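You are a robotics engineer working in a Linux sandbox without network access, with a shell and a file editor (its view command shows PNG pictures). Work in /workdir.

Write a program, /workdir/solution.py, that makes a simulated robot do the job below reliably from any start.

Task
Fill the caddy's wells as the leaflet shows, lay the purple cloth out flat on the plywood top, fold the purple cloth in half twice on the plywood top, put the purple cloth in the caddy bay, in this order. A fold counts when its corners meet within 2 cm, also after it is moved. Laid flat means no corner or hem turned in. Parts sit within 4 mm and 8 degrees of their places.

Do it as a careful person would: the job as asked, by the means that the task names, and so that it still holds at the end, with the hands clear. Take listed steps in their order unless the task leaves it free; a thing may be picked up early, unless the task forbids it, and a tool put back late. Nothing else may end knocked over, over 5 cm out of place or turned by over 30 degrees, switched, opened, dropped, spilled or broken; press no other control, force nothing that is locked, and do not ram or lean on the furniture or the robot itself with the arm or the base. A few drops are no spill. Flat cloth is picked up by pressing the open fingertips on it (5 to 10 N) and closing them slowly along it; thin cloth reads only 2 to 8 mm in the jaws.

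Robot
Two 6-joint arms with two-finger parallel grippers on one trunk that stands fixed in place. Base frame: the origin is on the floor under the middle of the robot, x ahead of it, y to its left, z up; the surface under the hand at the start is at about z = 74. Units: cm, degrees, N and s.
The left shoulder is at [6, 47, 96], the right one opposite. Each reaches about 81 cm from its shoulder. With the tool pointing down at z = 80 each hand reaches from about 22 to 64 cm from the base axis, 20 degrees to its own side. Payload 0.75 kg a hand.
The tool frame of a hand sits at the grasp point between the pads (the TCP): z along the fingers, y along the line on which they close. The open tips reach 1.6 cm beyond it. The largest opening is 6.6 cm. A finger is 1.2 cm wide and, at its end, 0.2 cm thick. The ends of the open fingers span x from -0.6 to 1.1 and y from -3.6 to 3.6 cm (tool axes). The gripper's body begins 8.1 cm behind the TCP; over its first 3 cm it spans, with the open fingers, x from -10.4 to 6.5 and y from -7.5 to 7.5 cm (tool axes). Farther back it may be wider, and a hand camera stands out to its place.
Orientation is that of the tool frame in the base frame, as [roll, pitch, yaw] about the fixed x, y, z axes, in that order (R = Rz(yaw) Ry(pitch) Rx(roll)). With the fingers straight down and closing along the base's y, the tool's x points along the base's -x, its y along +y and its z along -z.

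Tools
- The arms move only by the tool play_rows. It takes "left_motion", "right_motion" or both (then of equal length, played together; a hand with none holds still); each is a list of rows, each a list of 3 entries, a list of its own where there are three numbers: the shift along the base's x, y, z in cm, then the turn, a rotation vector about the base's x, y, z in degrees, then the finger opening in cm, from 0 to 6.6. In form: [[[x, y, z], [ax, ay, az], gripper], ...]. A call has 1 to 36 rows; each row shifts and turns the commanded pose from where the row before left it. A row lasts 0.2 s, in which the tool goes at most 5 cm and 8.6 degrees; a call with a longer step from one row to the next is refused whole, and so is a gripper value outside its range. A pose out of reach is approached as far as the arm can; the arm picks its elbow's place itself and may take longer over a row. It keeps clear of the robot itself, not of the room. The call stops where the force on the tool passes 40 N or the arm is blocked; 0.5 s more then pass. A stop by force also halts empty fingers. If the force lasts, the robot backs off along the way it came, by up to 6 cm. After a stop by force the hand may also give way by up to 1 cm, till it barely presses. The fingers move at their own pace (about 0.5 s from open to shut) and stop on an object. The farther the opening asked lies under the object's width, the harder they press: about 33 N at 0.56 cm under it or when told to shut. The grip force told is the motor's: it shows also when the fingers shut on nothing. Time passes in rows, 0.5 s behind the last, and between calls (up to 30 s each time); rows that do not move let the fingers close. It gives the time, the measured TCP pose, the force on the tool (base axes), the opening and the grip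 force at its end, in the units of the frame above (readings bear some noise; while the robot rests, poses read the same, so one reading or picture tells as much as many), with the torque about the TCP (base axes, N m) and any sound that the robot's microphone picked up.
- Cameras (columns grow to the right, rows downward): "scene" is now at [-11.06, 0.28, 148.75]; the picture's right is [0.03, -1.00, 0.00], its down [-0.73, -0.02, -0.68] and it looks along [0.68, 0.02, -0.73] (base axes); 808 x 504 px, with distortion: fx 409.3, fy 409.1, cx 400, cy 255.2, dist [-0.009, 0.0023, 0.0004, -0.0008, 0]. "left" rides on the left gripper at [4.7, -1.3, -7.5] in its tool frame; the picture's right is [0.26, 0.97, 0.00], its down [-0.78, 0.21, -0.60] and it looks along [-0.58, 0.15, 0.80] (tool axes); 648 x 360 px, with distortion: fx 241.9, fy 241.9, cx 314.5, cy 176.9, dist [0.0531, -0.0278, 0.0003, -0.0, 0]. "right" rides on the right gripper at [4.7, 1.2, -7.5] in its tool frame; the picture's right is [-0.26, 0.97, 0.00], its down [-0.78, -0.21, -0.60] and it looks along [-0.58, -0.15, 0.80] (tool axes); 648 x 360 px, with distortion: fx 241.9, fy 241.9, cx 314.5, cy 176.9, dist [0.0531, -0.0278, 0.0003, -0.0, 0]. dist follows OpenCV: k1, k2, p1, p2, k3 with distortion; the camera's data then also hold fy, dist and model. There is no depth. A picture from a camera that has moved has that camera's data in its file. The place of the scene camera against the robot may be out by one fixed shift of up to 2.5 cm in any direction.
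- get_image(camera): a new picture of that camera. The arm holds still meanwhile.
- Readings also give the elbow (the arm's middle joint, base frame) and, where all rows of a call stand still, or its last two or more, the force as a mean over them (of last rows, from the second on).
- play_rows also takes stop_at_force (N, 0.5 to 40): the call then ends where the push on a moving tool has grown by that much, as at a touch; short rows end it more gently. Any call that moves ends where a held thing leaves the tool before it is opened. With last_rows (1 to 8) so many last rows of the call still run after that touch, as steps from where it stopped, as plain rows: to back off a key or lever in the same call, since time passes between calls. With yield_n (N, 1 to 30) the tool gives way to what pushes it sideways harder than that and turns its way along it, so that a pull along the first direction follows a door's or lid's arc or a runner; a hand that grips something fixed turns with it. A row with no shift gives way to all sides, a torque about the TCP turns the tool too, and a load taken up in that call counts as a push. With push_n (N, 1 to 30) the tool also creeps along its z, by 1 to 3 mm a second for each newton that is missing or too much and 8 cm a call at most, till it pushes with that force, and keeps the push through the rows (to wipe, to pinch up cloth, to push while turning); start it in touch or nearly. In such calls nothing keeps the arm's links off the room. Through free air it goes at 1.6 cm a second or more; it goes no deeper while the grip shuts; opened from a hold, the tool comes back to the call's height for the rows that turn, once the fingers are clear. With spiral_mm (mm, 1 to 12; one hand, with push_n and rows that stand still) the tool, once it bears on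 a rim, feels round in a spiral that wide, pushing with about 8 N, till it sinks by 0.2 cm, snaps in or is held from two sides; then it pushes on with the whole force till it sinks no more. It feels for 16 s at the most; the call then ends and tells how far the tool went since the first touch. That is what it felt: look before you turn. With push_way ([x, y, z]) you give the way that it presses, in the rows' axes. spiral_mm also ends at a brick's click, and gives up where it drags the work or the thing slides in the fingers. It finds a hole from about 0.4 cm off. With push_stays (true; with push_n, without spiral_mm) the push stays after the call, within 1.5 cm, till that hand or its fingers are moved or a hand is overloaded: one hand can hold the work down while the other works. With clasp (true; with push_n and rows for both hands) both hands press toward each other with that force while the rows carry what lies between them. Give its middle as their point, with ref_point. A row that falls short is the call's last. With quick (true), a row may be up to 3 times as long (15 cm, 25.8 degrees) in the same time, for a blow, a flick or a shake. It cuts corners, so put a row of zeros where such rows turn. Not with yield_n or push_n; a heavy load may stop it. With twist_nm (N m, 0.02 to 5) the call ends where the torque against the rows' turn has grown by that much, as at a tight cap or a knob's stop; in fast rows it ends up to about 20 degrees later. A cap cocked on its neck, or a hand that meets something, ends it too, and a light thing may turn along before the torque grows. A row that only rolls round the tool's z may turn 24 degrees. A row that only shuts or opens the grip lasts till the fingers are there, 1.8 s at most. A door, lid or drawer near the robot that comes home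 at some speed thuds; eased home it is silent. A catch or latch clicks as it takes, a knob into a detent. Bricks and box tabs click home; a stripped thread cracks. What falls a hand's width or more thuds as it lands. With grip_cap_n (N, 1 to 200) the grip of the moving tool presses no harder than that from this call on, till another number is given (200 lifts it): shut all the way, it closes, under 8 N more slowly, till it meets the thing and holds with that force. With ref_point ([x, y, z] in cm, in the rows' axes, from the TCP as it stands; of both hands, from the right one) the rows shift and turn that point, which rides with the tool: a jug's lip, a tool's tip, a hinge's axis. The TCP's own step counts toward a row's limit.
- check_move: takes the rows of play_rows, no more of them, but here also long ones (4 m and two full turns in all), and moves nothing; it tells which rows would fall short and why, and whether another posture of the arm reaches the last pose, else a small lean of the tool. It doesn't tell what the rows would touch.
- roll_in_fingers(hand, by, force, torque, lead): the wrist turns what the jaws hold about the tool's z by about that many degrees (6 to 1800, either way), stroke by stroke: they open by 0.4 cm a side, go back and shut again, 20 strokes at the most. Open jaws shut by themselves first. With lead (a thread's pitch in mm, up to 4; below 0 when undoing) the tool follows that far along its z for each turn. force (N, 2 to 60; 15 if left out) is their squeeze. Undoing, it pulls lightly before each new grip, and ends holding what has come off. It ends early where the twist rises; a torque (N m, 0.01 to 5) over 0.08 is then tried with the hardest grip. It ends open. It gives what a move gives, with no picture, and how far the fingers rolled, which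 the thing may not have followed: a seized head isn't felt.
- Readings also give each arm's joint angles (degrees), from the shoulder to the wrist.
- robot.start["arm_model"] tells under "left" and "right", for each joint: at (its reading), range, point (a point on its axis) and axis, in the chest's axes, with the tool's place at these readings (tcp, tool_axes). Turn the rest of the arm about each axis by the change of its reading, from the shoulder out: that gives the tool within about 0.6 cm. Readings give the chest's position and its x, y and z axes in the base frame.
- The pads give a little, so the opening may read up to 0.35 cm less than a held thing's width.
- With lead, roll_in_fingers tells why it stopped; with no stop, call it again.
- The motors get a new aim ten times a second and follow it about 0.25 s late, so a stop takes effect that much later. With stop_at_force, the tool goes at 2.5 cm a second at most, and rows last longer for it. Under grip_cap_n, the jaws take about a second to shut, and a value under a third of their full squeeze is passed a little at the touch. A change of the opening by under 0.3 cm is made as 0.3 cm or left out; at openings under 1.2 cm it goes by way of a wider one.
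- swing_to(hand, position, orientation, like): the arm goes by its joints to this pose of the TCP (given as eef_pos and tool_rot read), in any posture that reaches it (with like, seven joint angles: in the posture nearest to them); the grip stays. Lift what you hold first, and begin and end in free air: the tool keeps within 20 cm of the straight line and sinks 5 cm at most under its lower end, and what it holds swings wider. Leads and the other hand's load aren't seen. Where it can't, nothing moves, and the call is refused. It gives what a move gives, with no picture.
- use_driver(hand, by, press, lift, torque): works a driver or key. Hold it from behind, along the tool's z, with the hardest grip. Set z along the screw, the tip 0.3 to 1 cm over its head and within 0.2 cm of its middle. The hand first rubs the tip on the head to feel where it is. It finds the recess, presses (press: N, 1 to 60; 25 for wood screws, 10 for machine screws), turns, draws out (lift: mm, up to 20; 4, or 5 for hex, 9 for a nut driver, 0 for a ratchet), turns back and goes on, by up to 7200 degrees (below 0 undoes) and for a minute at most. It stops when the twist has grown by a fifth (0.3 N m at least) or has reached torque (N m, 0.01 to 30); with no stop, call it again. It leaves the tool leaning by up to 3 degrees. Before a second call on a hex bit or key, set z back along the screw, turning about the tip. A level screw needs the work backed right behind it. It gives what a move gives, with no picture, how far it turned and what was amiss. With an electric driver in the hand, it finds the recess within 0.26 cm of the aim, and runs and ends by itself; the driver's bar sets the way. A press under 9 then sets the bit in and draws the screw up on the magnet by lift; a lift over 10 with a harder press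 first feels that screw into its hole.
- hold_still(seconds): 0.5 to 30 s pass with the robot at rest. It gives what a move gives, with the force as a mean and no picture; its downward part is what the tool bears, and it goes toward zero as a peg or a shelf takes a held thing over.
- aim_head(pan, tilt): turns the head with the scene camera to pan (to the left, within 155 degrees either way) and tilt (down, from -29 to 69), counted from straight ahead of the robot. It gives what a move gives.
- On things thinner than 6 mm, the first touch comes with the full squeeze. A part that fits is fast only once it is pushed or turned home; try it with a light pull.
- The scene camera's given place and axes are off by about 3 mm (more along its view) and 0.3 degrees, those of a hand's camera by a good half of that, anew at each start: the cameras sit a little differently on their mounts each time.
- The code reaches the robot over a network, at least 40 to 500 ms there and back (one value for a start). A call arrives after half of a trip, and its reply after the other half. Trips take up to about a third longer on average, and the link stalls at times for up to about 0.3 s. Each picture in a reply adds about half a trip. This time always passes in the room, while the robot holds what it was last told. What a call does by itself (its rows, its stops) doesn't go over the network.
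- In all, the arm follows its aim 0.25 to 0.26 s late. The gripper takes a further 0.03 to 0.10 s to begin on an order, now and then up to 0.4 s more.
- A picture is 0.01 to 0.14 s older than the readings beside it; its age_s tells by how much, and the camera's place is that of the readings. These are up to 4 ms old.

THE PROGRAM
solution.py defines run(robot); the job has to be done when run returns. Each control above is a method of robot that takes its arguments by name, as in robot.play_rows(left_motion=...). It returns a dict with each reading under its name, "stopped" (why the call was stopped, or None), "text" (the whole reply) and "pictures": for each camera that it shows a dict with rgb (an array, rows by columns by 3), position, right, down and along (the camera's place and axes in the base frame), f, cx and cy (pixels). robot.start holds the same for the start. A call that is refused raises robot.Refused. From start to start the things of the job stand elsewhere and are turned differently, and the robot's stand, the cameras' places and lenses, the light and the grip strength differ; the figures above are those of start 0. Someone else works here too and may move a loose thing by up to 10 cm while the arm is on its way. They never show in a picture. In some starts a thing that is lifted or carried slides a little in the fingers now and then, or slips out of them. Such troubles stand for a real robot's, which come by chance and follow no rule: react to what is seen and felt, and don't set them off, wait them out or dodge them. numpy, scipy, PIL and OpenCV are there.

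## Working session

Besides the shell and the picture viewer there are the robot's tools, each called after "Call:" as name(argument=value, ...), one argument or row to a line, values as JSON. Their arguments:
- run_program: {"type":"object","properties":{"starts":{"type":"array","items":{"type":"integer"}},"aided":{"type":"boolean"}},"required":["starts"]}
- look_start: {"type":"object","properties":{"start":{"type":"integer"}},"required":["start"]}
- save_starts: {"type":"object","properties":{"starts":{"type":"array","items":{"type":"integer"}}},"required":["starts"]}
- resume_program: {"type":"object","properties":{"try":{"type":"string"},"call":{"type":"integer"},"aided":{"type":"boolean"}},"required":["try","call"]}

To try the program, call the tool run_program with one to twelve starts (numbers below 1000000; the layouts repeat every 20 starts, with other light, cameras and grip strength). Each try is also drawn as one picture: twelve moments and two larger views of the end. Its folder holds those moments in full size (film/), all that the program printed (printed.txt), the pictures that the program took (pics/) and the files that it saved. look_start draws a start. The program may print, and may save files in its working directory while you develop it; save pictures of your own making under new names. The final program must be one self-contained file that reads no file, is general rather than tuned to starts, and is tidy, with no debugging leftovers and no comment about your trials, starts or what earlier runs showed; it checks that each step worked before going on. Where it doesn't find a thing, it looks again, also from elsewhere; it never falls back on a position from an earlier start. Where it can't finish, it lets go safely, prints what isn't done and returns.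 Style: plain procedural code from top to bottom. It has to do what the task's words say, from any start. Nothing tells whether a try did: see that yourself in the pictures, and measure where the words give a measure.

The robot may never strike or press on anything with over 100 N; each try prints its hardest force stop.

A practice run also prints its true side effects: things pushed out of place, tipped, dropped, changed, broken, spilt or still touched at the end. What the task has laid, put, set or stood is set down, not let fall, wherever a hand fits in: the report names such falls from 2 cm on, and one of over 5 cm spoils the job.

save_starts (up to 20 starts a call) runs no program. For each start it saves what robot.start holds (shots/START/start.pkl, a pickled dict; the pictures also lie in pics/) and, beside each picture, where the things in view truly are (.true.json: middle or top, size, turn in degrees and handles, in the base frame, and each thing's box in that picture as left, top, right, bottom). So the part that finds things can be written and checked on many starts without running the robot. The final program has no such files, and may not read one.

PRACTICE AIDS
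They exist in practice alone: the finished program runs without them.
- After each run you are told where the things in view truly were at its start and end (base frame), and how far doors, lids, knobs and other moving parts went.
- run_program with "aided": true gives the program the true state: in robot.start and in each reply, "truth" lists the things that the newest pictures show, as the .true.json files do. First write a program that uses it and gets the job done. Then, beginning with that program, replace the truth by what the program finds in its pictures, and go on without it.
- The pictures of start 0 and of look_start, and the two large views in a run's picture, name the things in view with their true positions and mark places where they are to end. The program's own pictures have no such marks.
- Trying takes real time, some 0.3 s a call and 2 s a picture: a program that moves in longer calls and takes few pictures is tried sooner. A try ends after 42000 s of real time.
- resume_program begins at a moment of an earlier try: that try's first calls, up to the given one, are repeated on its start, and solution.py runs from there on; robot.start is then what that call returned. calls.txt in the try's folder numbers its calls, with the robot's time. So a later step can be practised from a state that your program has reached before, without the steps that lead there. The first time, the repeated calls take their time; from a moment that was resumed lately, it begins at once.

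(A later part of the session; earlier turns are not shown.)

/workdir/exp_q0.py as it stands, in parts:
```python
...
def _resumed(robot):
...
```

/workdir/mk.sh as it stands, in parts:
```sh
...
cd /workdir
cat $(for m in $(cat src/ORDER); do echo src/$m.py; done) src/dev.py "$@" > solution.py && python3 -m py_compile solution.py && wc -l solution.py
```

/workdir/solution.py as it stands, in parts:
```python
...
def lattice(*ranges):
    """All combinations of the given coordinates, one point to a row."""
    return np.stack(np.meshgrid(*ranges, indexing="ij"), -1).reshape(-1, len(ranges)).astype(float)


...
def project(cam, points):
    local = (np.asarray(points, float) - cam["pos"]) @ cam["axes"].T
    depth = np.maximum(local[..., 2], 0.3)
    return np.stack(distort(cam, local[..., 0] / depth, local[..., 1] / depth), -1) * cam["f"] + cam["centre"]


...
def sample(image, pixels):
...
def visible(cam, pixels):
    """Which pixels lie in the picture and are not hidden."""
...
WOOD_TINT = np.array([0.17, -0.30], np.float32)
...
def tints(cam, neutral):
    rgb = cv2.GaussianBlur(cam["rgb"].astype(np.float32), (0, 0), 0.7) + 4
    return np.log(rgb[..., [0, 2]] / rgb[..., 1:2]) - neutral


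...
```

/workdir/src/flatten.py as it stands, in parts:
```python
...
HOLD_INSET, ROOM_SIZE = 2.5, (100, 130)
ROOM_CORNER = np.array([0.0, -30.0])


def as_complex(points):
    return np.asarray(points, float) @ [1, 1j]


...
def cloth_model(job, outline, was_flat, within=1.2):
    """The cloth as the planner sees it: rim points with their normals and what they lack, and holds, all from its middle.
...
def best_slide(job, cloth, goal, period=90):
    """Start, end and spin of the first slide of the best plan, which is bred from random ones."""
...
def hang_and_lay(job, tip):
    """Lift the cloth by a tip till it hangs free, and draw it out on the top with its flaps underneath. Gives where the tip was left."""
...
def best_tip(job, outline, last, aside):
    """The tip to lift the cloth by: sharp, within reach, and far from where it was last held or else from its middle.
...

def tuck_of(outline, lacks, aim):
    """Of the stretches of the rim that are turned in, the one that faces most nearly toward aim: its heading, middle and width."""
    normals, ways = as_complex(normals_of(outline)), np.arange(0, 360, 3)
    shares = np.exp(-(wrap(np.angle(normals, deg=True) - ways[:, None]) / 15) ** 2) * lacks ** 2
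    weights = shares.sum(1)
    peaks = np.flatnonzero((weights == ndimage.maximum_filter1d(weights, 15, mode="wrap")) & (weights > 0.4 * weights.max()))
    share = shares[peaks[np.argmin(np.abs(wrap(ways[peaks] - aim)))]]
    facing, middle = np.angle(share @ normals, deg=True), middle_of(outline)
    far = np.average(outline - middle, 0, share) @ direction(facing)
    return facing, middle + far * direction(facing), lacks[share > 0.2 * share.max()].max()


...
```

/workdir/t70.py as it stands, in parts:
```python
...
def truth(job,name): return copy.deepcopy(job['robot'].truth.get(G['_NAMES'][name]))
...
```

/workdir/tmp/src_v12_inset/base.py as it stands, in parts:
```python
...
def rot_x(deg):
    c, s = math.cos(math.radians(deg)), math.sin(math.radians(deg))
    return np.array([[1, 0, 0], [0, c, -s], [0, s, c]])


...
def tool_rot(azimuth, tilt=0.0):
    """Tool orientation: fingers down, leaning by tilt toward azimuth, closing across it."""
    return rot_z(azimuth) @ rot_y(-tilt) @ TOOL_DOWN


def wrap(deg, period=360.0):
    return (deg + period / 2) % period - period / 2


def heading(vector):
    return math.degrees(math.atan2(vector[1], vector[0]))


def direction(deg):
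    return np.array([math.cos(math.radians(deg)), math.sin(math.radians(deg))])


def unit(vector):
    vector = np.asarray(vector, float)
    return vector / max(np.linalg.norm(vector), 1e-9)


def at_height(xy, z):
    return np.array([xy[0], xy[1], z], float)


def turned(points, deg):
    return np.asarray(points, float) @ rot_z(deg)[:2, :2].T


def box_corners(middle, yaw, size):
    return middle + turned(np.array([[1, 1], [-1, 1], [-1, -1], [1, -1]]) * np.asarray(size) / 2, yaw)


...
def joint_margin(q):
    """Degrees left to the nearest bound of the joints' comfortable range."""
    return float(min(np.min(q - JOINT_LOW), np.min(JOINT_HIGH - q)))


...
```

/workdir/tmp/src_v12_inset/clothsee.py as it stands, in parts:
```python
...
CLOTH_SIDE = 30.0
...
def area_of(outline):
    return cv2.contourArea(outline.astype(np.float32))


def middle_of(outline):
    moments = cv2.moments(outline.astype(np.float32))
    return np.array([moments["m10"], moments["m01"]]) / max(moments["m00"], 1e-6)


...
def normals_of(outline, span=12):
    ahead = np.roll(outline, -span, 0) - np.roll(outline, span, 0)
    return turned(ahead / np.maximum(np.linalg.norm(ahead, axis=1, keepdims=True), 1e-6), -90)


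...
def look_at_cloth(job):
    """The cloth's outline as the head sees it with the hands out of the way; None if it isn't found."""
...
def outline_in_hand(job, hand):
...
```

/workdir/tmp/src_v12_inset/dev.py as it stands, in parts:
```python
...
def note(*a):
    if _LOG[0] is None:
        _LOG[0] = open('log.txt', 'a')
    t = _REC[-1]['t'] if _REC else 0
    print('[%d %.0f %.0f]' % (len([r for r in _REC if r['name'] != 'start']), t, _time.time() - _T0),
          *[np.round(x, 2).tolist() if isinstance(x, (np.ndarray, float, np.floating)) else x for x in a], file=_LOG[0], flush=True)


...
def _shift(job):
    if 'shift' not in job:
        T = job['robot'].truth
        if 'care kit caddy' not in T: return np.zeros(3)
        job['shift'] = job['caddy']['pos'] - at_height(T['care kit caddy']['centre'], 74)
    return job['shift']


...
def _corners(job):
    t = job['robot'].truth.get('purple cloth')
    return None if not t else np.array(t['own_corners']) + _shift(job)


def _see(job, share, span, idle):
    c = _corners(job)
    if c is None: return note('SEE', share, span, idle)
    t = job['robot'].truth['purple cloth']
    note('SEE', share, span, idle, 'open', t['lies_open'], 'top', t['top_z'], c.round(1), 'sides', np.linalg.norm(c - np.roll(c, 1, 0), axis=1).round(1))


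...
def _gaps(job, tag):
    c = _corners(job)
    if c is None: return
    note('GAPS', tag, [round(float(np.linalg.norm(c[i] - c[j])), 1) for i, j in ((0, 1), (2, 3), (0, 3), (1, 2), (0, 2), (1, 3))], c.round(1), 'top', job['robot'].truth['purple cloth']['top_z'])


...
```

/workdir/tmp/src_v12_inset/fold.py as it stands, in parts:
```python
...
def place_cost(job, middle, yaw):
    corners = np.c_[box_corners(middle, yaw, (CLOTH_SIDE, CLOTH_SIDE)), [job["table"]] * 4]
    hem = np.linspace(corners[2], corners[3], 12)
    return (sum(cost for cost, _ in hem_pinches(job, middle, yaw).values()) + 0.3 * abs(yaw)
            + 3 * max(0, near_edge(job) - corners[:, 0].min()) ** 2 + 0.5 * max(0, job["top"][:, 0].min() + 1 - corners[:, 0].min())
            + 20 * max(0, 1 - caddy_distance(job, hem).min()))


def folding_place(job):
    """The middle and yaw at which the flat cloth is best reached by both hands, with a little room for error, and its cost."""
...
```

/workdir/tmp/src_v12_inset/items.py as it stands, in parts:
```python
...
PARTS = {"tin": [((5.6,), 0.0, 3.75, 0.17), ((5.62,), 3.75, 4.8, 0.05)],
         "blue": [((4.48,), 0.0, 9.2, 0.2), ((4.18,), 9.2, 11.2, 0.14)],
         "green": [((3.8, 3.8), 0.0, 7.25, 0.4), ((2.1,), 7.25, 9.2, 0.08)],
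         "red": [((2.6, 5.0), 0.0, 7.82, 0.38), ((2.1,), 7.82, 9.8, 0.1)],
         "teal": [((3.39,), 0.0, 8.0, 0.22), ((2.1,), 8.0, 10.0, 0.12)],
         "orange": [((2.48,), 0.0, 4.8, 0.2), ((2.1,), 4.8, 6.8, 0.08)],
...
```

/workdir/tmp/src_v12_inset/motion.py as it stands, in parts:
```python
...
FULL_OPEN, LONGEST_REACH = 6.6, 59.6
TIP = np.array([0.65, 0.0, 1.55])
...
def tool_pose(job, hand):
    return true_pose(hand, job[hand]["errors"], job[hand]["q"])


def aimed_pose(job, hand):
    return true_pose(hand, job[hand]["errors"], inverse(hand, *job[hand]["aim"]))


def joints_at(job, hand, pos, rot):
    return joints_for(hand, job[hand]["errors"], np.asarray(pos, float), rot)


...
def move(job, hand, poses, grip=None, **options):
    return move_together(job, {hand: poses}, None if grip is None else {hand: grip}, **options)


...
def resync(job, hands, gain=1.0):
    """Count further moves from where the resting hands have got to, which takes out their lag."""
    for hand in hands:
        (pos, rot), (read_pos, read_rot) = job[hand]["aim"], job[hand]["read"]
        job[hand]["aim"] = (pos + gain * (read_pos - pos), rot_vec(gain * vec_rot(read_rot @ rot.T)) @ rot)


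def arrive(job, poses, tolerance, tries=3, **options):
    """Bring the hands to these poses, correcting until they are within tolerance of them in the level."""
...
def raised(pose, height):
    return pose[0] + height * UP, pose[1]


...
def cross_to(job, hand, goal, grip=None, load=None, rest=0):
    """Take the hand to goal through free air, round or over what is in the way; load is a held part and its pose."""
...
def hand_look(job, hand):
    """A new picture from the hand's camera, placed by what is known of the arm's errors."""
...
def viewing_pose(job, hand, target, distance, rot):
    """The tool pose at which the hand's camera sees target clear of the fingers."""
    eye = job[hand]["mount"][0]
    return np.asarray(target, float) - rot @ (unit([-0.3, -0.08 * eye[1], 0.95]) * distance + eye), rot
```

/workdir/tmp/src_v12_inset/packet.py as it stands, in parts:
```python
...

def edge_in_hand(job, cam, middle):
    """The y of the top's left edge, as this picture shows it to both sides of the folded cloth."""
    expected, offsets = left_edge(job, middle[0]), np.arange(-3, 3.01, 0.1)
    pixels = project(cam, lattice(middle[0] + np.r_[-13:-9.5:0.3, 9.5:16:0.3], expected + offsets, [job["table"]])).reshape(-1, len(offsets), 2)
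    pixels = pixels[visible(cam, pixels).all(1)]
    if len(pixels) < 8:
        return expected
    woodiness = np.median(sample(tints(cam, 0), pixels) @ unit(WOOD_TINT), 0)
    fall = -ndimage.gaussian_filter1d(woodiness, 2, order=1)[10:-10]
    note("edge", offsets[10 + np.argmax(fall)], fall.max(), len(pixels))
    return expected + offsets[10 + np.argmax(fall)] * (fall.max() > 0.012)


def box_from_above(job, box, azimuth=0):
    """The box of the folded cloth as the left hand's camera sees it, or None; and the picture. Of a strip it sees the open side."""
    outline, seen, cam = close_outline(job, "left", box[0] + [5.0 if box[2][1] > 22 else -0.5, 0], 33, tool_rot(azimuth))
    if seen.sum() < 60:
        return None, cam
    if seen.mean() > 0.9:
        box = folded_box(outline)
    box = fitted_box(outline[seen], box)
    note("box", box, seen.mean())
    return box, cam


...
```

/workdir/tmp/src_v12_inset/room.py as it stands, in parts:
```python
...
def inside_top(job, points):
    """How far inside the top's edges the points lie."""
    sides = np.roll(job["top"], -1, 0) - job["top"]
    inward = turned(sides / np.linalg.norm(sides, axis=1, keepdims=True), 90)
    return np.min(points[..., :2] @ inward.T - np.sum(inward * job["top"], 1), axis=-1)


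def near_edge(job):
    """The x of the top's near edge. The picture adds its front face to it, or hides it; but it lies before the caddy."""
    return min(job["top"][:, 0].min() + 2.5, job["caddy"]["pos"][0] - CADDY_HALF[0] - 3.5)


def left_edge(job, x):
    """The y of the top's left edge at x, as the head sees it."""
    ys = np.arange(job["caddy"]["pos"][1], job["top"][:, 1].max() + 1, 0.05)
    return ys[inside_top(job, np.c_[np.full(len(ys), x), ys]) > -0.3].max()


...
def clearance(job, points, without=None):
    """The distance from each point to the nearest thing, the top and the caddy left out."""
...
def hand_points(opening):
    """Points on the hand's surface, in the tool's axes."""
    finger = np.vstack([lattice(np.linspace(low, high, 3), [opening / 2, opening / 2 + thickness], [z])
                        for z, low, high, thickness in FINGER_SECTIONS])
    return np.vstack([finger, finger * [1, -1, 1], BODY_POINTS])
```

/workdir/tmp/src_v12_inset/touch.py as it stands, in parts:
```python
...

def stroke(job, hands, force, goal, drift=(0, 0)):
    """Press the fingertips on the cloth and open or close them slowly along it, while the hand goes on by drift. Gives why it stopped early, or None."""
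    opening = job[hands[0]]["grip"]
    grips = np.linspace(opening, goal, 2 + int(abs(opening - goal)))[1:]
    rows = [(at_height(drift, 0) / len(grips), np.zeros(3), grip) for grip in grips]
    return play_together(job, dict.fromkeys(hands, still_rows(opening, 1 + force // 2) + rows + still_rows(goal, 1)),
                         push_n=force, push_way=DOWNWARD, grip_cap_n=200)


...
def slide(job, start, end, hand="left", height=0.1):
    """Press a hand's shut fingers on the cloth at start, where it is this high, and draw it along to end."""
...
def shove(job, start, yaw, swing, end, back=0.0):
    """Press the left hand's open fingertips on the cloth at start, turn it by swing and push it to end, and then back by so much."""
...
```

```bash
cd /workdir; python3 - <<'EOF'
s=open('src/flatten.py').read()
head=s[:s.index('def tuck_of(')]
new='''def tuck_of(outline, cloth, aim):
    """Of the stretches of the rim that are turned in, the one that faces most nearly toward aim: its heading, middle and width."""
    normals, ways, lacks = as_complex(normals_of(outline)), np.arange(0, 360, 3), cloth["lacks"]
    shares = np.exp(-(wrap(np.angle(normals, deg=True) - ways[:, None]) / 15) ** 2) * lacks ** 2
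    weights = shares.sum(1)
    peaks = np.flatnonzero((weights == ndimage.maximum_filter1d(weights, 15, mode="wrap")) & (weights > 0.4 * weights.max()))
    share = shares[peaks[np.argmin(np.abs(wrap(ways[peaks] - aim)))]]
    facing, middle = np.angle(share @ normals, deg=True), middle_of(outline)
    far = np.average(outline - middle, 0, share) @ direction(facing)
    return facing, middle + far * direction(facing), lacks[share > 0.2 * share.max()].max()


def corner_of(outline, cloth, aim):
    """Of the corners of the cloth's square, the one that points most nearly toward aim: its heading, place and no width."""
    middle, yaw = cloth["square"]
    facing = aim + wrap(yaw + 45 - aim, 90)
    return facing, middle + CORNER_REACH * direction(facing), 0.0


def bring_to_edge(job, outline, part_of, aim):
    """Slide the cloth till the part of its rim that now faces toward aim faces the top's left edge from near by.

    Gives that part's heading, place and width, and the outline; or None."""
    x = max(near_edge(job) + 23, 45)
    goal = np.array([x, left_edge(job, x) - 5])
    for _ in range(7):
        cloth = cloth_model(job, outline, False, 0.8)
        if part_of is tuck_of and not cloth["lack"].any():
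            break
        aim, place, width = part_of(outline, cloth, aim)
        note("tuck", aim, place, width, "goal", goal)
        if abs(wrap(aim - 90)) < 22 and np.linalg.norm(place - goal) < 6.5:
            return aim, place, width, outline
        start, end, spin = best_slide(job, dict(cloth, lack=0 * cloth["lack"], square=(place, aim)), (goal, 90), 360)
        slide(job, start, end)
        aim, outline = aim + spin, look_at_cloth(job)
        if outline is None:
            break
        _see(job, area_of(outline) / 900, 0, -1)  # DEV
    return None


def open_over_edge(job, outline, aim):
    """Push a tucked stretch of the rim over the top's left edge, let it drop open there, and draw the cloth back."""
    brought = bring_to_edge(job, outline, tuck_of, aim)
    if brought is not None:
        aim, place, width, outline = brought
        start = place - direction(aim) * (np.clip(width, 2, 7) + 6.1)
        end = np.array([place[0], left_edge(job, place[0]) - 2.3])
        shove(job, start, aim - 90, wrap(90 - aim), end, np.clip(width - 1, 4, 6))
        opposite = end - [0, np.max((start - outline) @ direction(aim)) - 4]
        slide(job, opposite, opposite - [0, 20])


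def corner_view(job, corner, azimuths):
    """The handiest pose from which the left hand's camera sees a corner aslant, looking along one of these azimuths; or None."""
    views = []
    for azimuth in azimuths:
        for distance, tilt in ((23, 22), (29, 22), (35, 22), (29, 32)):
            pose = viewing_pose(job, "left", at_height(corner, job["table"]), distance, tool_rot(azimuth, tilt))
            q = joints_at(job, "left", *pose)
            if joint_margin(q) > 2 and clearance(job, pose[0] + hand_points(FULL_OPEN) @ pose[1].T).min() > 2.5:
                views.append((distance + 0.3 * tilt + 0.05 * np.abs(q - job["left"]["q"]).max(), pose))
    return min(views, key=lambda view: view[0], default=(0, None))[1]


def meeting_of_hems(points, corner, inward):
    """Where the two hems meet, of which these points show the straight parts, and the direction into the cloth there; or None."""
    for width in (2.5, 0.8):
        starts, ways = [], []
        for along in (inward - 45, inward + 45):
            local = turned(points - corner, -along)
            local = local[(np.abs(local[:, 1]) < width) & (local[:, 0] > 4.3) & (local[:, 0] < 13)]
            if len(local) < 10:
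                return None
            middle = local.mean(0)
            slope = (local[:, 0] - middle[0]) @ local[:, 1] / (np.sum((local[:, 0] - middle[0]) ** 2) + 10)
            starts.append(corner + turned(middle, along))
            ways.append(turned(unit([1, slope]), along))
        corner = starts[0] + ways[0] * np.linalg.solve(np.c_[ways[0], -ways[1]], starts[1] - starts[0])[0]
        inward = heading(ways[0] + ways[1])
    return corner, inward


def look_at_corner(job, corner, inward, turns):
    """Look at a corner, turned by one of these angles from its inward direction.

    Gives where its hems meet, the direction inward, how far the tip falls short of there, and the picture; or None."""
    pose = corner_view(job, corner + 2 * direction(inward), inward + np.array(turns))
    if pose is None:
        return None
    cross_to(job, "left", pose, FULL_OPEN, rest=2)
    resync(job, ["left"])
    outline, seen, cam = outline_in_hand(job, "left")
    met = meeting_of_hems(outline[seen], corner, inward)
    if met is None:
        return None
    gaps = np.linalg.norm(outline - met[0], axis=1)
    note("corner", met[0], met[1], "short", gaps.min(), "view", wrap(heading(-pose[1][:, 0]) - inward), seen[np.argmin(gaps)]); _corner_truth(job, met[0])
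    return (*met, gaps.min(), cam) if seen[np.argmin(gaps)] else None


def corner_faults(job, middle, yaw):
    """Look at the corners from outside or from the side, where a raised tip falls short like one that is turned in.

    Gives the heading of the first such corner, or None; and whether all that were looked for were seen."""
    all_seen = True
    for facing in sorted(yaw + 45 + 90 * np.arange(4), key=lambda facing: abs(wrap(facing - 90))):
        corner = middle + CORNER_REACH * direction(facing)
        on_top = min(corner[0] - near_edge(job), inside_top(job, corner)) > -2
        sight = look_at_corner(job, corner, facing + 180, range(-90, 91, 15)) if on_top else None
        all_seen &= sight is not None
        if sight is not None and sight[2] > BLUNTEST:
            return facing, all_seen
    return None, all_seen


def curl_down(job, x, edge):
    """Draw the corner that hangs over the top's edge back with one fingertip, while the other bends it down along the top's side."""
    rot = rot_x(-18) @ tool_rot(0)
    poses = [(np.array([x, edge + out, job["table"] + high]) - rot @ (TIP + [0, CURL_OPENING / 2, 0]), rot)
             for out, high in ((-2.5, 6), (-2, 1), (1, 0.3), (1, -0.7))]
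    cross_to(job, "left", poses[0], CURL_OPENING, rest=2)
    resync(job, ["left"])
    move(job, "left", poses[1:2], step=2)
    arrive(job, {"left": poses[2]}, 0.25, 2, step=1)
    move(job, "left", poses[3:], step=0.5)
    stroke(job, ["left"], 6, CURL_OPENING, [0, -1.0, 0])
    _curling(job, edge)  # DEV
    stroke(job, ["left"], 6, FULL_OPEN, rot[:, 1] * (CURL_OPENING - FULL_OPEN) / 2 - [0, 0.7, 0])
    _curling(job, edge)  # DEV
    pose = aimed_pose(job, "left")
    move(job, "left", [(pose[0] + [0, 1, 2], rot), raised(pose, 8)], rest=2)
    resync(job, ["left"])


def dress_corner(job, outline, aim):
    """Take the crease out of the corner that points toward aim by bending it back over the top's left edge."""
    brought = bring_to_edge(job, outline, corner_of, aim)
    sight = brought and look_at_corner(job, brought[1], brought[0] + 180, (180, 165, 195))
    if sight:
        corner, inward, _, cam = sight
        edge = edge_in_hand(job, cam, corner)
        end = np.array([corner[0], edge - 2.3])
        shove(job, corner + 9.3 * direction(inward), wrap(inward + 90), wrap(-90 - inward), end, 2.3)
        curl_down(job, corner[0], edge)
        opposite = end - [0, 2 * CORNER_REACH - 11]
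        slide(job, opposite, opposite - [0, 12])


def only_corners_lack(outline, cloth):
    corners = box_corners(*cloth["square"], (CLOTH_SIDE, CLOTH_SIDE))
    lacking = outline[cloth["lacks"] > 0] if cloth["lacks"].any() else corners
    return cloth["lacks"].max() < 3.5 and np.linalg.norm(lacking[:, None] - corners, axis=2).min(1).max() < 8


def lay_flat(job, goal):
    """Open the cloth out and bring it to where it can be folded. Gives its middle and yaw there, or None."""
    least, idle, lays, last, lack, cures, dressings, sharp, leeway = np.inf, 0, 0, None, np.inf, 0, 0, False, 9
    for _ in range(70):
        if job["time"] > DEV_LIMIT: return None  # DEV
        outline = look_at_cloth(job)
        if outline is None:
            return None
        share = area_of(outline) / CLOTH_SIDE ** 2
        span = 2 * cv2.minEnclosingCircle(outline.astype(np.float32))[1]
        _see(job, share, span, idle)  # DEV
        stuck = idle >= (2 if share < 0.55 else 3 if share < 0.76 else 7)
        if stuck or share < 0.28 or (0 <= lays < 3 and share < 0.55 and span < 37):
            last = hang_and_lay(job, best_tip(job, outline, last, stuck and share < 0.6))
            least, idle, lays, lack, cures, sharp = np.inf, 0, max(lays, 0) + 1, np.inf, 0, False
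            continue
        cloth = cloth_model(job, outline, lack == 0, 1.6 if lack == 0 else min(1.1 + 0.12 * cures, 1.35))
        sharp = sharp and not cloth["lack"].any()
        if not sharp and dressings < 6 and only_corners_lack(outline, cloth):
            facing, sharp = corner_faults(job, *cloth["square"])
            note("FAULT", facing, sharp)
            if facing is not None:
                dress_corner(job, outline, facing)
                least, idle, lack, dressings, sharp = np.inf, 0, np.inf, dressings + 1, False
                continue
            if sharp:
                cloth = cloth_model(job, outline, True, 1.8)
        lack = np.sqrt(cloth["lack"]).sum()
        note("lack", lack, cloth["lack"].max(), cloth["square"])
        if lack == 0:
            note("place", cloth["square"][0] - goal[0], cloth["square"][1], place_cost(job, *cloth["square"]), goal[2], leeway)
            if place_cost(job, *cloth["square"]) < goal[2] + leeway:
                return cloth["square"]
            leeway = min(leeway + 2, 25)
        idle = 0 if lack < (0.88 if share > 0.6 else 0.94) * least or lack == 0 else idle + 1
        least, lays, last = min(least, lack), -1, None
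        if idle >= (1 if cures else 2) and share > 0.76 and cloth["lack"].max() < (10.5 if share > 0.82 else 6.5):
            open_over_edge(job, outline, -90 if cures else 90)
            cures += 1
        else:
            slide(job, *best_slide(job, cloth, goal)[:2])
    return None
'''
head=head.replace('ROOM_CORNER = np.array([0.0, -30.0])\n','ROOM_CORNER = np.array([0.0, -30.0])\nCORNER_REACH, BLUNTEST, CURL_OPENING = 20.9, 0.8, 3.0\n')
open('src/flatten.py','w').write(head+new)
s=open('src/touch.py').read()
s=s.replace("goal, drift=(0, 0)):","goal, drift=(0, 0, 0)):").replace("rows = [(at_height(drift, 0) / len(grips)","rows = [(np.array(drift) / len(grips)")
open('src/touch.py','w').write(s)
open('src/dev.py','a').write('''

def _corner_truth(job, xy):
    c = _corners(job)
    if c is None: return
    k = np.argmin(np.linalg.norm(c[:, :2] - xy, axis=1))
    note('   true', 'ABCD'[k], 'off %.2f high %.1f' % (np.linalg.norm(c[k, :2] - xy), c[k, 2] - 74.1), c[k, :2] - xy)


def _curling(job, edge):
    hand_look(job, 'left')
    c = _corners(job)
    pos, rot = tool_pose(job, 'left')
    outer = pos + rot @ (TIP + [0, job['left']['opening'] / 2, 0])
    note('CURLING outer', outer - [0, edge, 74], 'force', job['left']['force'], 'corner', c is not None and c[np.argmax(c[:, 1])] - [outer[0], edge, 74.1],
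         'edge err', job['robot'].truth and edge - _shift(job)[1] - job['robot'].truth.get('plywood top', {'top': [0, np.nan]})['top'][1] - 65)
''')
EOF
cat > exp_q3.py <<'EOF'


DEV_LIMIT = 900


def run(robot):
    job = _resumed(robot)
    job['seated'] = set(PARTS)
    flat = lay_flat(job, folding_place(job))
    note('FLAT', flat)
    _gaps(job, 'flat')
EOF
./mk.sh tmp/res82.py exp_q0.py exp_q3.py; cat fake4.py
```

```text
3127 solution.py
# dry run of the cloth steps with a drawn cloth: fake4.py LAYOUT
import sys,os,numpy as np,lib0,cv2
src=open('/workdir/solution.py').read();G={};exec(compile(src,'solution.py','exec'),G)
S,T=lib0.load(int(sys.argv[1]));os.chdir('/tmp')
A=np.array
st={'poly':A([[38,20],[55,24],[50,38],[40,36.]]),'n':0}
class Fake:
    class Refused(Exception): pass
    def __init__(s):
        s.start=dict(S,truth=list(T.values()))
        s.pose={h:G['reading'](s.start,h) for h in ('left','right')};s.cmd=dict(s.pose);s.g={'left':6.6,'right':6.6};s.t=0;s.first=True
        s.mount={}
        for h in s.pose:
            c=G['camera_of'](S['pictures'][h]);p,r=s.pose[h];s.mount[h]=(r.T@(c['pos']-p),c['axes']@r)
    def rep(s):
        d=dict(t=s.t,stopped=None,text='',pictures={},truth=list(T.values()))
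        for h,(p,r) in s.pose.items():
            d.update({h+'_eef_pos':list(p),h+'_tool_rot':list(G['Rotation'].from_matrix(r).as_euler('xyz',degrees=True)),h+'_opening':max(.2,s.g[h]),h+'_contact_force':[0,0,0],h+'_gripper_force':0})
        return d
    def play_rows(s,**k):
        n=0
        for h in s.pose:
            rows=k.get(h+'_motion',[]);assert len(rows)<=36;n=max(n,len(rows))
            for a,b,g in rows:
                assert np.linalg.norm(a)<=5 and np.linalg.norm(b)<=8.6 and 0<=g<=6.6,(a,b,g)
                s.cmd[h]=(s.cmd[h][0]+a,G['rot_vec'](b)@s.cmd[h][1]);s.g[h]=g
                qc=G['inverse'](h,*s.cmd[h]);q=G['inverse'](h,*s.pose[h]);one=np.ones(6)
                s.pose[h]=G['forward'](h,np.clip(q,qc-G['joint_lead'](qc,one),qc-G['joint_lead'](qc,-one)))
                st.setdefault('track',[]).append((h,s.pose[h],g))
        s.t+=.2*n+.6
        return s.rep()
    def aim_head(s,**k): return s.rep()
    def hold_still(s,**k): return s.rep()
    def get_image(s,camera):
        p=dict(S['pictures'][camera])
        if s.first: s.first=False
        else:
            if camera!='scene':
                pos,rot=s.pose[camera];m=s.mount[camera];ax=m[1]@rot.T
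                p.update(position=pos+rot@m[0],right=ax[0],down=ax[1],along=ax[2])
            cam=G['camera_of'](p);im=np.full(p['rgb'].shape,(200,170,125),np.uint8);im[:30]=120
            P=st['poly'];P=np.vstack([np.linspace(a,b,20) for a,b in zip(P,np.roll(P,-1,0))])
            if camera=='scene': cam=G['moved'](cam,st['job']['scene_error'])
            cv2.fillPoly(im,[(G['project'](cam,np.c_[P,np.full(len(P),74.2)])*8).astype(np.int32)],(120,70,150),cv2.LINE_AA,3);p['rgb']=im
        return dict(s.rep(),pictures={camera:p})
def after(name,fn):
    f=G[name]
    def g(job,*a):
        st['job']=job;t0=job['time'];r=f(job,*a);fn(job,r,*a);print(name,round(job['time']-t0,1),r if name!='find_caddy' else '');return r
    G[name]=g
box=G['box_corners']
G['calibrate']=lambda job,h:True
after('find_caddy',lambda *a:0)
G['track_caddy']=lambda *a:True;G['fill_wells']=lambda *a:True
after('folding_place',lambda job,r:st.update(goal=r))
after('hang_and_lay',lambda job,*a:st.update(poly=A([[26,45],[54,33],[66,45],[54,57.]])))
def slid(job,r,start,end,*more):
    if more: st['poly']=st['poly']+end-start; return
    st['n']+=1;n=st['n']
    cutbox=lambda m,y,c:m+G['turned'](A([[15,15-c],[15-c,15],[-15,15],[-15,-15],[15,-15]]),y)
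    if n<=3: st['poly']=cutbox(A([45,40]),20,2.3)
    elif n<=4: st['poly']=box(A([45,40]),20,(27,30))
    elif n<=7: st['poly']=box(A([45,40]),20,(27,30))
    elif n<=8: st['poly']=box(A([47,G['left_edge'](job,47)-19]),100,(27,30))
    elif n<=9: st['poly']=cutbox(A([45,40]),20,2.3)
    elif n<=11: st['poly']=cutbox(A([45,40]),20,2.3)
    elif n<=12: st['poly']=box(A([45,40]),20,(30,30))
    else: st['poly']=box(st['goal'][0]+[.5,.4],2,(30,30))
after('comb_corner',lambda *a:0)
after('slide',slid)
after('fold_once',lambda job,*a:st.update(poly=box(A([max(29.5,G['near_edge'](job)+1)+7,st['goal'][0][1]+1]),1,(14.8,29.7))))
after('fold_again',lambda job,r,*a:st.update(poly=box(r[0]+[.2,.2],1,(14.8,14.8))))
after('shove',lambda job,r,start,yaw,swing,end,back=0:st.update(poly=G['turned'](st['poly']-start,swing*.88+.7)+end+[.1,-.1]))
after('put_in_bay',lambda job,*a:st.update(poly=box(G['bay_middle'](job)+[0,1.5],1,(14.8,14.8))))
if os.path.exists('log.txt'): os.remove('log.txt')
G['run'](Fake())
job=st['job'];worst={}
for h,(p,r),g in st['track']:
    P=p+G['hand_points'](round(g,1))@r.T
    for k,v in (('things',G['clearance'](job,P).min()),('caddy',G['caddy_distance'](job,P).min()),('margin',G['joint_margin'](G['inverse'](h,p,r)))):
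        if v<worst.get((h,k),(99,))[0]: worst[h,k]=(round(float(v),1),p.round(0).tolist())
print(worst)
```

```bash
cd /workdir; python3 - <<'EOF'
s=open('src/packet.py').read()
a=s.index('def edge_in_hand(');b=s.index('def box_from_above(')
fn=s[a:b];s=s[:a]+s[b:]
s=s.replace('edge_in_hand(job, cam, middle)','edge_in_hand(job, cam, middle[0], 9.5)')
open('src/packet.py','w').write(s)
fn='''def edge_in_hand(job, cam, x, covered):
    """The y of the top's left edge at x, as this picture shows it to both sides of the cloth, which may cover so much of each."""
    expected, offsets = left_edge(job, x), np.arange(-3, 3.01, 0.1)
    places = lattice(x + np.r_[-13:-covered:0.3, covered:16:0.3], expected + offsets, [job["table"]])
    pixels = project(cam, places).reshape(-1, len(offsets), 2)
    pixels = pixels[visible(cam, pixels).all(1)]
    if len(pixels) < 8:
        note("edge unseen")
        return expected
    woodiness = np.median(sample(tints(cam, 0), pixels) @ unit(WOOD_TINT), 0)
    fall = -ndimage.gaussian_filter1d(woodiness, 2, order=1)[10:-10]
    note("edge", offsets[10 + np.argmax(fall)], fall.max(), len(pixels))
    return expected + offsets[10 + np.argmax(fall)] * (fall.max() > 0.012)
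'''
open('src/clothsee.py','a').write('\n\n'+fn)
s=open('src/flatten.py').read()
s=s.replace('edge_in_hand(job, cam, corner)','edge_in_hand(job, cam, corner[0], 3)')
open('src/flatten.py','w').write(s)
EOF
./mk.sh tmp/res82.py exp_q0.py exp_q3.py; python3 -m pyflakes solution.py 2>&1 | head
```

```text
3129 solution.py
python3.13: No module named pyflakes
```

Call:
resume_program(
  try="037_start82",
  call=200,
  aided=true,
)

```text
start 82: the program ran to its end; ended at 907 s after 208 calls; force stops 2, the hardest at 51 N; side effects: none; picture: runs/040_start82/film.png
truly, at the start (base frame, cm): wax tin middle [60.1, -22.1, 76.4], turned 41.0 degrees; pocket lube can middle [63.3, -10.5, 79.6], turned -146.0 degrees; tyre sealant bottle middle [37.9, -22.1, 78.6], turned 34.0 degrees; chrome polish bottle middle [51.4, -28.2, 78.9], turned 168.0 degrees; visor spray bottle middle [44.4, -35.3, 79.0], turned 24.0 degrees; touch-up paint bottle middle [33.4, -30.0, 77.4], turned -111.0 degrees; spare bulb case middle [28.4, -26.4, 76.9], turned 8.0 degrees; purple cloth middle [45.5, 37.0, 76.0], its own corners [[40.5, 36.5, 74.1], [46.9, 29.7, 74.1], [47.5, 31.3, 77.4], [48.8, 49.8, 74.1]], 23% lying open; plywood top top [56.0, 10.0, 74.0], turned -90.0 degrees; caddy bay top [34.6, 0.0, 74.4], turned -90.0 degrees; care kit caddy middle [41.0, 0.0, 75.5], turned -90.0 degrees
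truly, at the end (base frame, cm): wax tin middle [60.1, -22.1, 76.4], turned 41.0 degrees; pocket lube can middle [63.3, -10.5, 79.6], turned -146.0 degrees; tyre sealant bottle middle [37.9, -22.1, 78.6], turned 34.0 degrees; chrome polish bottle middle [51.4, -28.2, 78.9], turned 168.0 degrees; visor spray bottle middle [44.4, -35.3, 79.0], turned 24.0 degrees; touch-up paint bottle middle [33.4, -30.0, 77.4], turned -111.0 degrees; spare bulb case middle [28.4, -26.4, 76.9], turned 8.0 degrees; purple cloth middle [38.6, 33.0, 74.2], its own corners [[55.2, 20.5, 74.1], [50.9, 48.9, 74.1], [21.9, 45.4, 74.1], [27.2, 17.0, 74.7]], 97% lying open; plywood top top [56.0, 10.0, 74.0], turned -90.0 degrees; caddy bay top [34.6, 0.0, 74.4], turned -90.0 degrees; care kit caddy middle [41.0, 0.0, 75.5], turned -90.0 degrees; leaflet middle [78.9, 4.6, 87.3], turned -90.0 degrees
```

```bash
cd /workdir; cut -c1-230 runs/040_start82/log.txt | grep -v " plan \| slid \| cross "
```

```text
[3 462 6] SEE 0.98 41.66 0 open 0.99 top 75.9 [[55.3, 49.7, 74.1], [26.4, 48.0, 75.6], [26.9, 19.0, 74.1], [54.9, 21.1, 75.9]] sides [28.7, 29.0, 29.0, 28.1]
[5 465 9] corner [55.06, 48.24] -134.15 short 0.05 view 90.0 True
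[5 465 9]    true A off 1.48 high 0.0 [0.24, 1.46]
[7 469 12] corner [25.23, 47.18] -41.97 short 1.42 view -60.0 True
[7 469 12]    true B off 1.43 high 1.5 [1.17, 0.82]
[7 469 12] FAULT 137.0 True
[7 469 12] tuck 137.0 [25.37, 47.66] 0.0 goal [45.0, 69.09]
[13 484 33] SEE 0.98 0 -1 open 0.99 top 75.9 [[63.5, 55.7, 74.1], [38.4, 70.1, 75.3], [22.9, 46.0, 74.1], [47.4, 32.1, 75.9]] sides [28.6, 29.0, 28.7, 28.2]
[13 484 33] tuck 104.0 [37.66, 70.14] 0.0 goal [45.0, 69.09]
[19 497 47] SEE 0.96 0 -1 open 0.97 top 75.9 [[66.6, 50.4, 74.3], [45.0, 69.4, 75.3], [24.8, 48.5, 74.1], [46.7, 31.1, 75.9]] sides [27.8, 28.8, 29.1, 28.0]
[19 497 47] tuck 93.0 [44.18, 69.57] 0.0 goal [45.0, 69.09]
[21 501 50] corner [44.28, 69.59] -87.28 short 0.15 view 165.0 True
[21 501 50]    true B off 0.74 high 1.2 [0.72, -0.19]
[21 501 50] edge 0.2 0.03 26
[25 510 70] shoved [-1.0, 0.56, 0.0] [-0.43, -0.35] [1.09, -1.81, -0.08]
[27 510 73] FLAPS over left tip [44.6, 72.3, 74.3] hold 3.97 A[21.3, -11.7, 0.0] B[0.7, 5.7, -5.2] C[-20.6, -10.7, 0.0] D[-0.5, -30.3, 1.8] top 75.9
[32 523 91] arrive [[0.03, -0.09, 0.03]]
[35 527 98] CURLING outer [44.33, 0.76, -0.65] force [10.8, 12.0, 0.7] corner [0.67, 3.21, -5.2] edge err -0.71
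[37 530 105] CURLING outer [44.43, 0.48, -1.69] force [8.1, 10.8, 8.6] corner [-0.53, 1.21, -2.0] edge err -0.71
[44 545 128] SEE 0.99 41.64 0 open 1.0 top 75.2 [[65.5, 48.3, 74.1], [45.2, 69.3, 74.1], [23.6, 49.6, 74.1], [43.6, 29.9, 75.2]] sides [28.6, 29.2, 29.2, 28.1]
[46 548 130] corner [45.82, 69.92] -92.62 short 0.55 view 75.0 True
[46 548 130]    true B off 0.89 high 0.0 [-0.63, -0.63]
[48 551 132] corner [23.92, 49.29] -1.14 short 0.24 view -45.0 True
[48 551 132]    true C off 0.45 high 0.0 [-0.33, 0.3]
[50 557 136] corner [43.51, 27.64] 87.1 short 1.53 view 90.0 True
[50 557 136]    true D off 2.25 high 1.1 [0.07, 2.25]
[50 557 136] FAULT 268.0 False
[50 557 136] tuck 268.0 [43.92, 28.11] 0.0 goal [45.0, 69.09]
[56 574 153] SEE 0.97 0 -1 open 1.0 top 75.3 [[55.5, 24.7, 74.1], [46.4, 52.5, 74.1], [18.4, 44.0, 74.1], [28.1, 17.9, 75.3]] sides [28.3, 29.3, 29.3, 27.9]
[56 574 153] tuck 242.0 [27.15, 16.11] 0.0 goal [45.0, 69.09]
[59 583 165] STOPPED ['left'] stopped in row 17 (left hand): the force on the tool passed its limit at 46 N (the reading [(array([68.1, 46.5, 75.7]), array([-2.6, -0.3,  0.3]))]
[62 588 169] SEE 0.98 0 -1 open 1.0 top 75.3 [[61.3, 21.8, 74.1], [65.9, 50.2, 74.1], [37.2, 56.0, 74.1], [33.7, 28.1, 75.3]] sides [28.3, 28.8, 29.3, 28.1]
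[62 588 169] tuck 215.0 [32.18, 26.94] 0.0 goal [45.0, 69.09]
[68 600 186] SEE 0.96 0 -1 open 0.98 top 75.3 [[51.4, 30.5, 74.1], [65.1, 55.4, 74.1], [40.2, 70.9, 74.1], [27.9, 45.9, 75.3]] sides [28.1, 28.4, 29.3, 27.9]
[68 600 186] tuck 195.0 [25.69, 45.34] 0.0 goal [45.0, 69.09]
[74 615 206] SEE 0.94 0 -1 open 0.96 top 75.6 [[28.1, 18.5, 74.2], [54.6, 27.9, 74.1], [46.2, 55.8, 74.1], [20.9, 45.0, 75.3]] sides [27.5, 28.1, 29.1, 27.5]
[74 615 206] tuck 153.0 [18.38, 46.91] 0.0 goal [45.0, 69.09]
[80 630 223] SEE 0.94 0 -1 open 0.97 top 75.7 [[33.3, 34.4, 74.1], [58.4, 22.8, 74.1], [72.6, 48.4, 74.1], [46.8, 58.9, 75.3]] sides [28.0, 27.7, 29.3, 27.9]
[80 630 223] tuck 109.0 [46.16, 61.55] 0.0 goal [45.0, 69.09]
[86 642 239] SEE 0.98 0 -1 open 0.99 top 75.3 [[24.1, 48.0, 74.1], [44.3, 27.2, 74.1], [65.8, 46.7, 74.1], [45.9, 65.9, 75.3]] sides [28.2, 29.0, 29.0, 27.7]
[86 642 239] tuck 88.0 [45.84, 68.65] 0.0 goal [45.0, 69.09]
[88 646 242] corner [46.31, 68.79] -93.67 short 1.17 view 165.0 True
[88 646 242]    true D off 2.92 high 1.2 [-0.42, -2.89]
[88 646 242] edge 0.2 0.03 28
[92 656 256] shoved [-0.91, 0.73, 0.0] [-0.47, -0.31] [1.28, -2.19, -0.96]
[94 656 259] FLAPS over left tip [46.9, 72.2, 74.3] hold 3.97 A[-21.7, -12.0, 0.0] B[-1.8, -32.9, 0.0] C[20.0, -13.1, 0.0] D[-0.2, 4.0, -4.1] top 75.0
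[99 668 277] arrive [[-0.01, -0.01, -0.08]]
[102 671 283] CURLING outer [46.39, 0.75, -0.68] force [11.8, 11.8, 1.9] corner [-0.1, 1.9, -3.5] edge err 0.3
[104 674 290] CURLING outer [46.51, 0.46, -1.74] force [9.1, 9.9, 7.7] corner [-0.62, 0.1, -2.1] edge err 0.3
[111 689 311] SEE 0.99 41.63 0 open 1.0 top 74.9 [[25.5, 49.0, 74.1], [45.6, 27.8, 74.1], [67.2, 48.1, 74.1], [46.7, 69.1, 74.6]] sides [29.2, 29.2, 29.6, 29.4]
[113 693 313] corner [47.67, 69.38] -93.1 short 0.3 view 60.0 True
[113 693 313]    true D off 1.02 high 0.5 [-0.98, -0.28]
[115 696 316] corner [25.02, 49.0] -0.93 short 0.77 view -90.0 True
[115 696 316]    true A off 0.47 high 0.0 [0.47, -0.0]
[117 700 319] corner [45.76, 27.34] 88.35 short 0.56 view 90.0 True
[117 700 319]    true B off 0.48 high 0.0 [-0.17, 0.45]
[117 700 319] FAULT None False
[117 700 319] lack 0.0 0.0 (array([46.5336186 , 48.85746903]), np.float64(43.0))
[117 700 319] place [12.34, 20.46] 43.0 237.96 42.29 9
[123 717 338] SEE 0.99 41.57 0 open 1.0 top 75.1 [[20.8, 43.6, 74.1], [29.8, 16.0, 74.1], [57.9, 24.6, 74.1], [48.7, 52.5, 74.6]] sides [29.3, 29.0, 29.4, 29.4]
[125 721 340] corner [49.52, 52.77] -117.89 short 0.47 view 75.0 True
[125 721 340]    true D off 0.87 high 0.5 [-0.83, -0.27]
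[126 724 342] STOPPED ['left'] out of reach [(array([17.5, 53.5, 91.4]), array([10. ,  9.5,  0.9]))]
[127 724 342] corner [21.21, 44.24] -28.97 short 0.43 view -30.0 True
[127 724 342]    true A off 0.77 high 0.0 [-0.42, -0.64]
[129 729 346] corner [58.13, 24.34] 151.36 short 0.22 view 90.0 True
[129 729 346]    true C off 0.35 high 0.0 [-0.24, 0.25]
[131 733 349] corner [29.42, 15.34] 64.47 short 0.86 view 90.0 True
[131 733 349]    true B off 0.75 high 0.0 [0.36, 0.66]
[131 733 349] FAULT 242.0 True
[131 733 349] tuck 242.0 [29.62, 16.02] 0.0 goal [45.0, 69.09]
[134 747 363] STOPPED ['left'] stopped in row 14 (left hand): the force on the tool passed its limit at 51 N (the reading [(array([69.3, 44.6, 75.7]), array([-8.8, -0.1,  0.2]))]
[137 752 367] SEE 0.98 0 -1 open 1.0 top 74.8 [[36.6, 54.1, 74.1], [31.0, 25.3, 74.1], [59.8, 19.5, 74.1], [65.1, 47.8, 74.8]] sides [29.2, 29.3, 29.4, 28.8]
[137 752 367] tuck 213.0 [30.84, 25.55] 0.0 goal [45.0, 69.09]
[143 765 386] SEE 0.96 0 -1 open 0.97 top 75.3 [[47.8, 71.1, 74.1], [29.0, 49.6, 74.1], [50.1, 29.5, 74.1], [69.0, 51.3, 74.8]] sides [29.0, 28.6, 29.1, 28.9]
[143 765 386] tuck 182.0 [28.67, 49.96] 0.0 goal [45.0, 69.09]
[149 780 403] SEE 0.98 0 -1 open 0.99 top 74.9 [[59.7, 66.9, 74.1], [35.6, 50.3, 74.1], [52.2, 26.0, 74.1], [75.7, 42.4, 74.8]] sides [29.3, 29.3, 29.4, 28.7]
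[149 780 403] tuck 169.0 [35.69, 50.68] 0.0 goal [45.0, 69.09]
[155 795 423] SEE 0.96 0 -1 open 0.97 top 75.4 [[58.0, 51.5, 74.1], [29.7, 53.9, 74.1], [25.8, 25.3, 74.1], [54.3, 22.6, 74.8]] sides [29.1, 28.4, 28.9, 28.6]
[155 795 423] tuck 128.0 [29.33, 55.03] 0.0 goal [45.0, 69.09]
[161 808 439] SEE 0.99 0 -1 open 1.0 top 75.0 [[65.7, 53.4, 74.1], [43.0, 71.5, 74.1], [24.4, 49.4, 74.1], [47.0, 30.9, 74.8]] sides [29.3, 29.0, 28.9, 29.2]
[161 808 439] tuck 95.0 [43.52, 72.3] 0.0 goal [45.0, 69.09]
[163 812 441] corner [43.47, 72.76] -84.86 short 0.98 view 165.0 True
[163 812 441]    true B off 1.36 high 0.0 [-0.48, -1.27]
[163 812 441] edge 0.1 0.03 24
[167 821 458] shoved [-0.99, 0.72, 0.0] [-0.41, -0.34] [1.05, -2.2, -0.44]
[169 821 462] FLAPS over left tip [43.7, 72.2, 74.3] hold 3.97 A[20.8, -12.3, 0.0] B[-0.1, 2.6, -5.8] C[-20.7, -12.9, 0.0] D[0.2, -33.0, 0.7] top 75.0
[174 833 478] arrive [[-0.05, -0.06, -0.1]]
[177 837 485] CURLING outer [43.6, 0.61, -0.65] force [11.0, 11.6, 0.5] corner [-0.41, 0.6, -5.3] edge err 0.2
[179 840 492] CURLING outer [43.67, 0.31, -1.72] force [7.9, 9.5, 7.5] corner [-0.88, -0.0, -1.9] edge err 0.2
[186 855 512] SEE 1.0 41.33 0 open 1.0 top 75.0 [[64.3, 49.4, 74.1], [42.8, 68.8, 74.1], [22.8, 47.4, 74.1], [44.4, 27.8, 74.7]] sides [29.4, 29.0, 29.3, 29.2]
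[188 858 514] corner [43.59, 69.4] -89.23 short 0.56 view 60.0 True
[188 858 514]    true B off 1.00 high 0.0 [-0.8, -0.6]
[190 861 517] corner [22.91, 47.46] 2.15 short 0.27 view -60.0 True
[190 861 517]    true C off 0.13 high 0.0 [-0.12, -0.06]
[192 866 520] corner [44.31, 27.22] 92.23 short 0.52 view 90.0 True
[192 866 520]    true D off 0.58 high 0.6 [0.08, 0.58]
[192 866 520] FAULT None False
[192 866 520] lack 0.0 0.0 (array([43.83209809, 48.56548767]), np.float64(-43.0))
[192 866 520] place [9.64, 20.17] -43.0 235.62 42.29 11
[198 883 538] SEE 0.97 40.63 0 open 1.0 top 75.1 [[55.4, 25.9, 74.1], [45.5, 53.3, 74.1], [17.9, 43.6, 74.0], [28.2, 16.5, 74.7]] sides [28.8, 29.1, 29.3, 29.0]
[200 886 540] corner [46.42, 53.78] -116.44 short 0.74 view 75.0 True
[200 886 540]    true B off 1.05 high 0.0 [-0.93, -0.49]
[202 890 543] corner [55.36, 25.47] 152.67 short 0.27 view 90.0 True
[202 890 543]    true A off 0.42 high 0.0 [0.03, 0.42]
[204 894 546] corner [27.08, 16.77] 62.37 short 0.54 view 90.0 True
[204 894 546]    true D off 1.15 high 0.6 [1.11, -0.28]
[204 894 546] FAULT None False
[204 894 546] lack 0.0 0.0 (array([36.74942698, 35.0318828 ]), np.float64(19.0))
[204 894 546] place [2.56, 6.64] 19.0 250.81 42.29 13
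[208 906 558] FLAT None
[208 906 558] GAPS flat [28.7, 28.9, 28.2, 29.2, 41.6, 39.7] [[54.5, 19.5, 74.1], [50.2, 47.9, 74.1], [21.2, 44.4, 74.1], [26.5, 16.0, 74.7]] top 75.3
```

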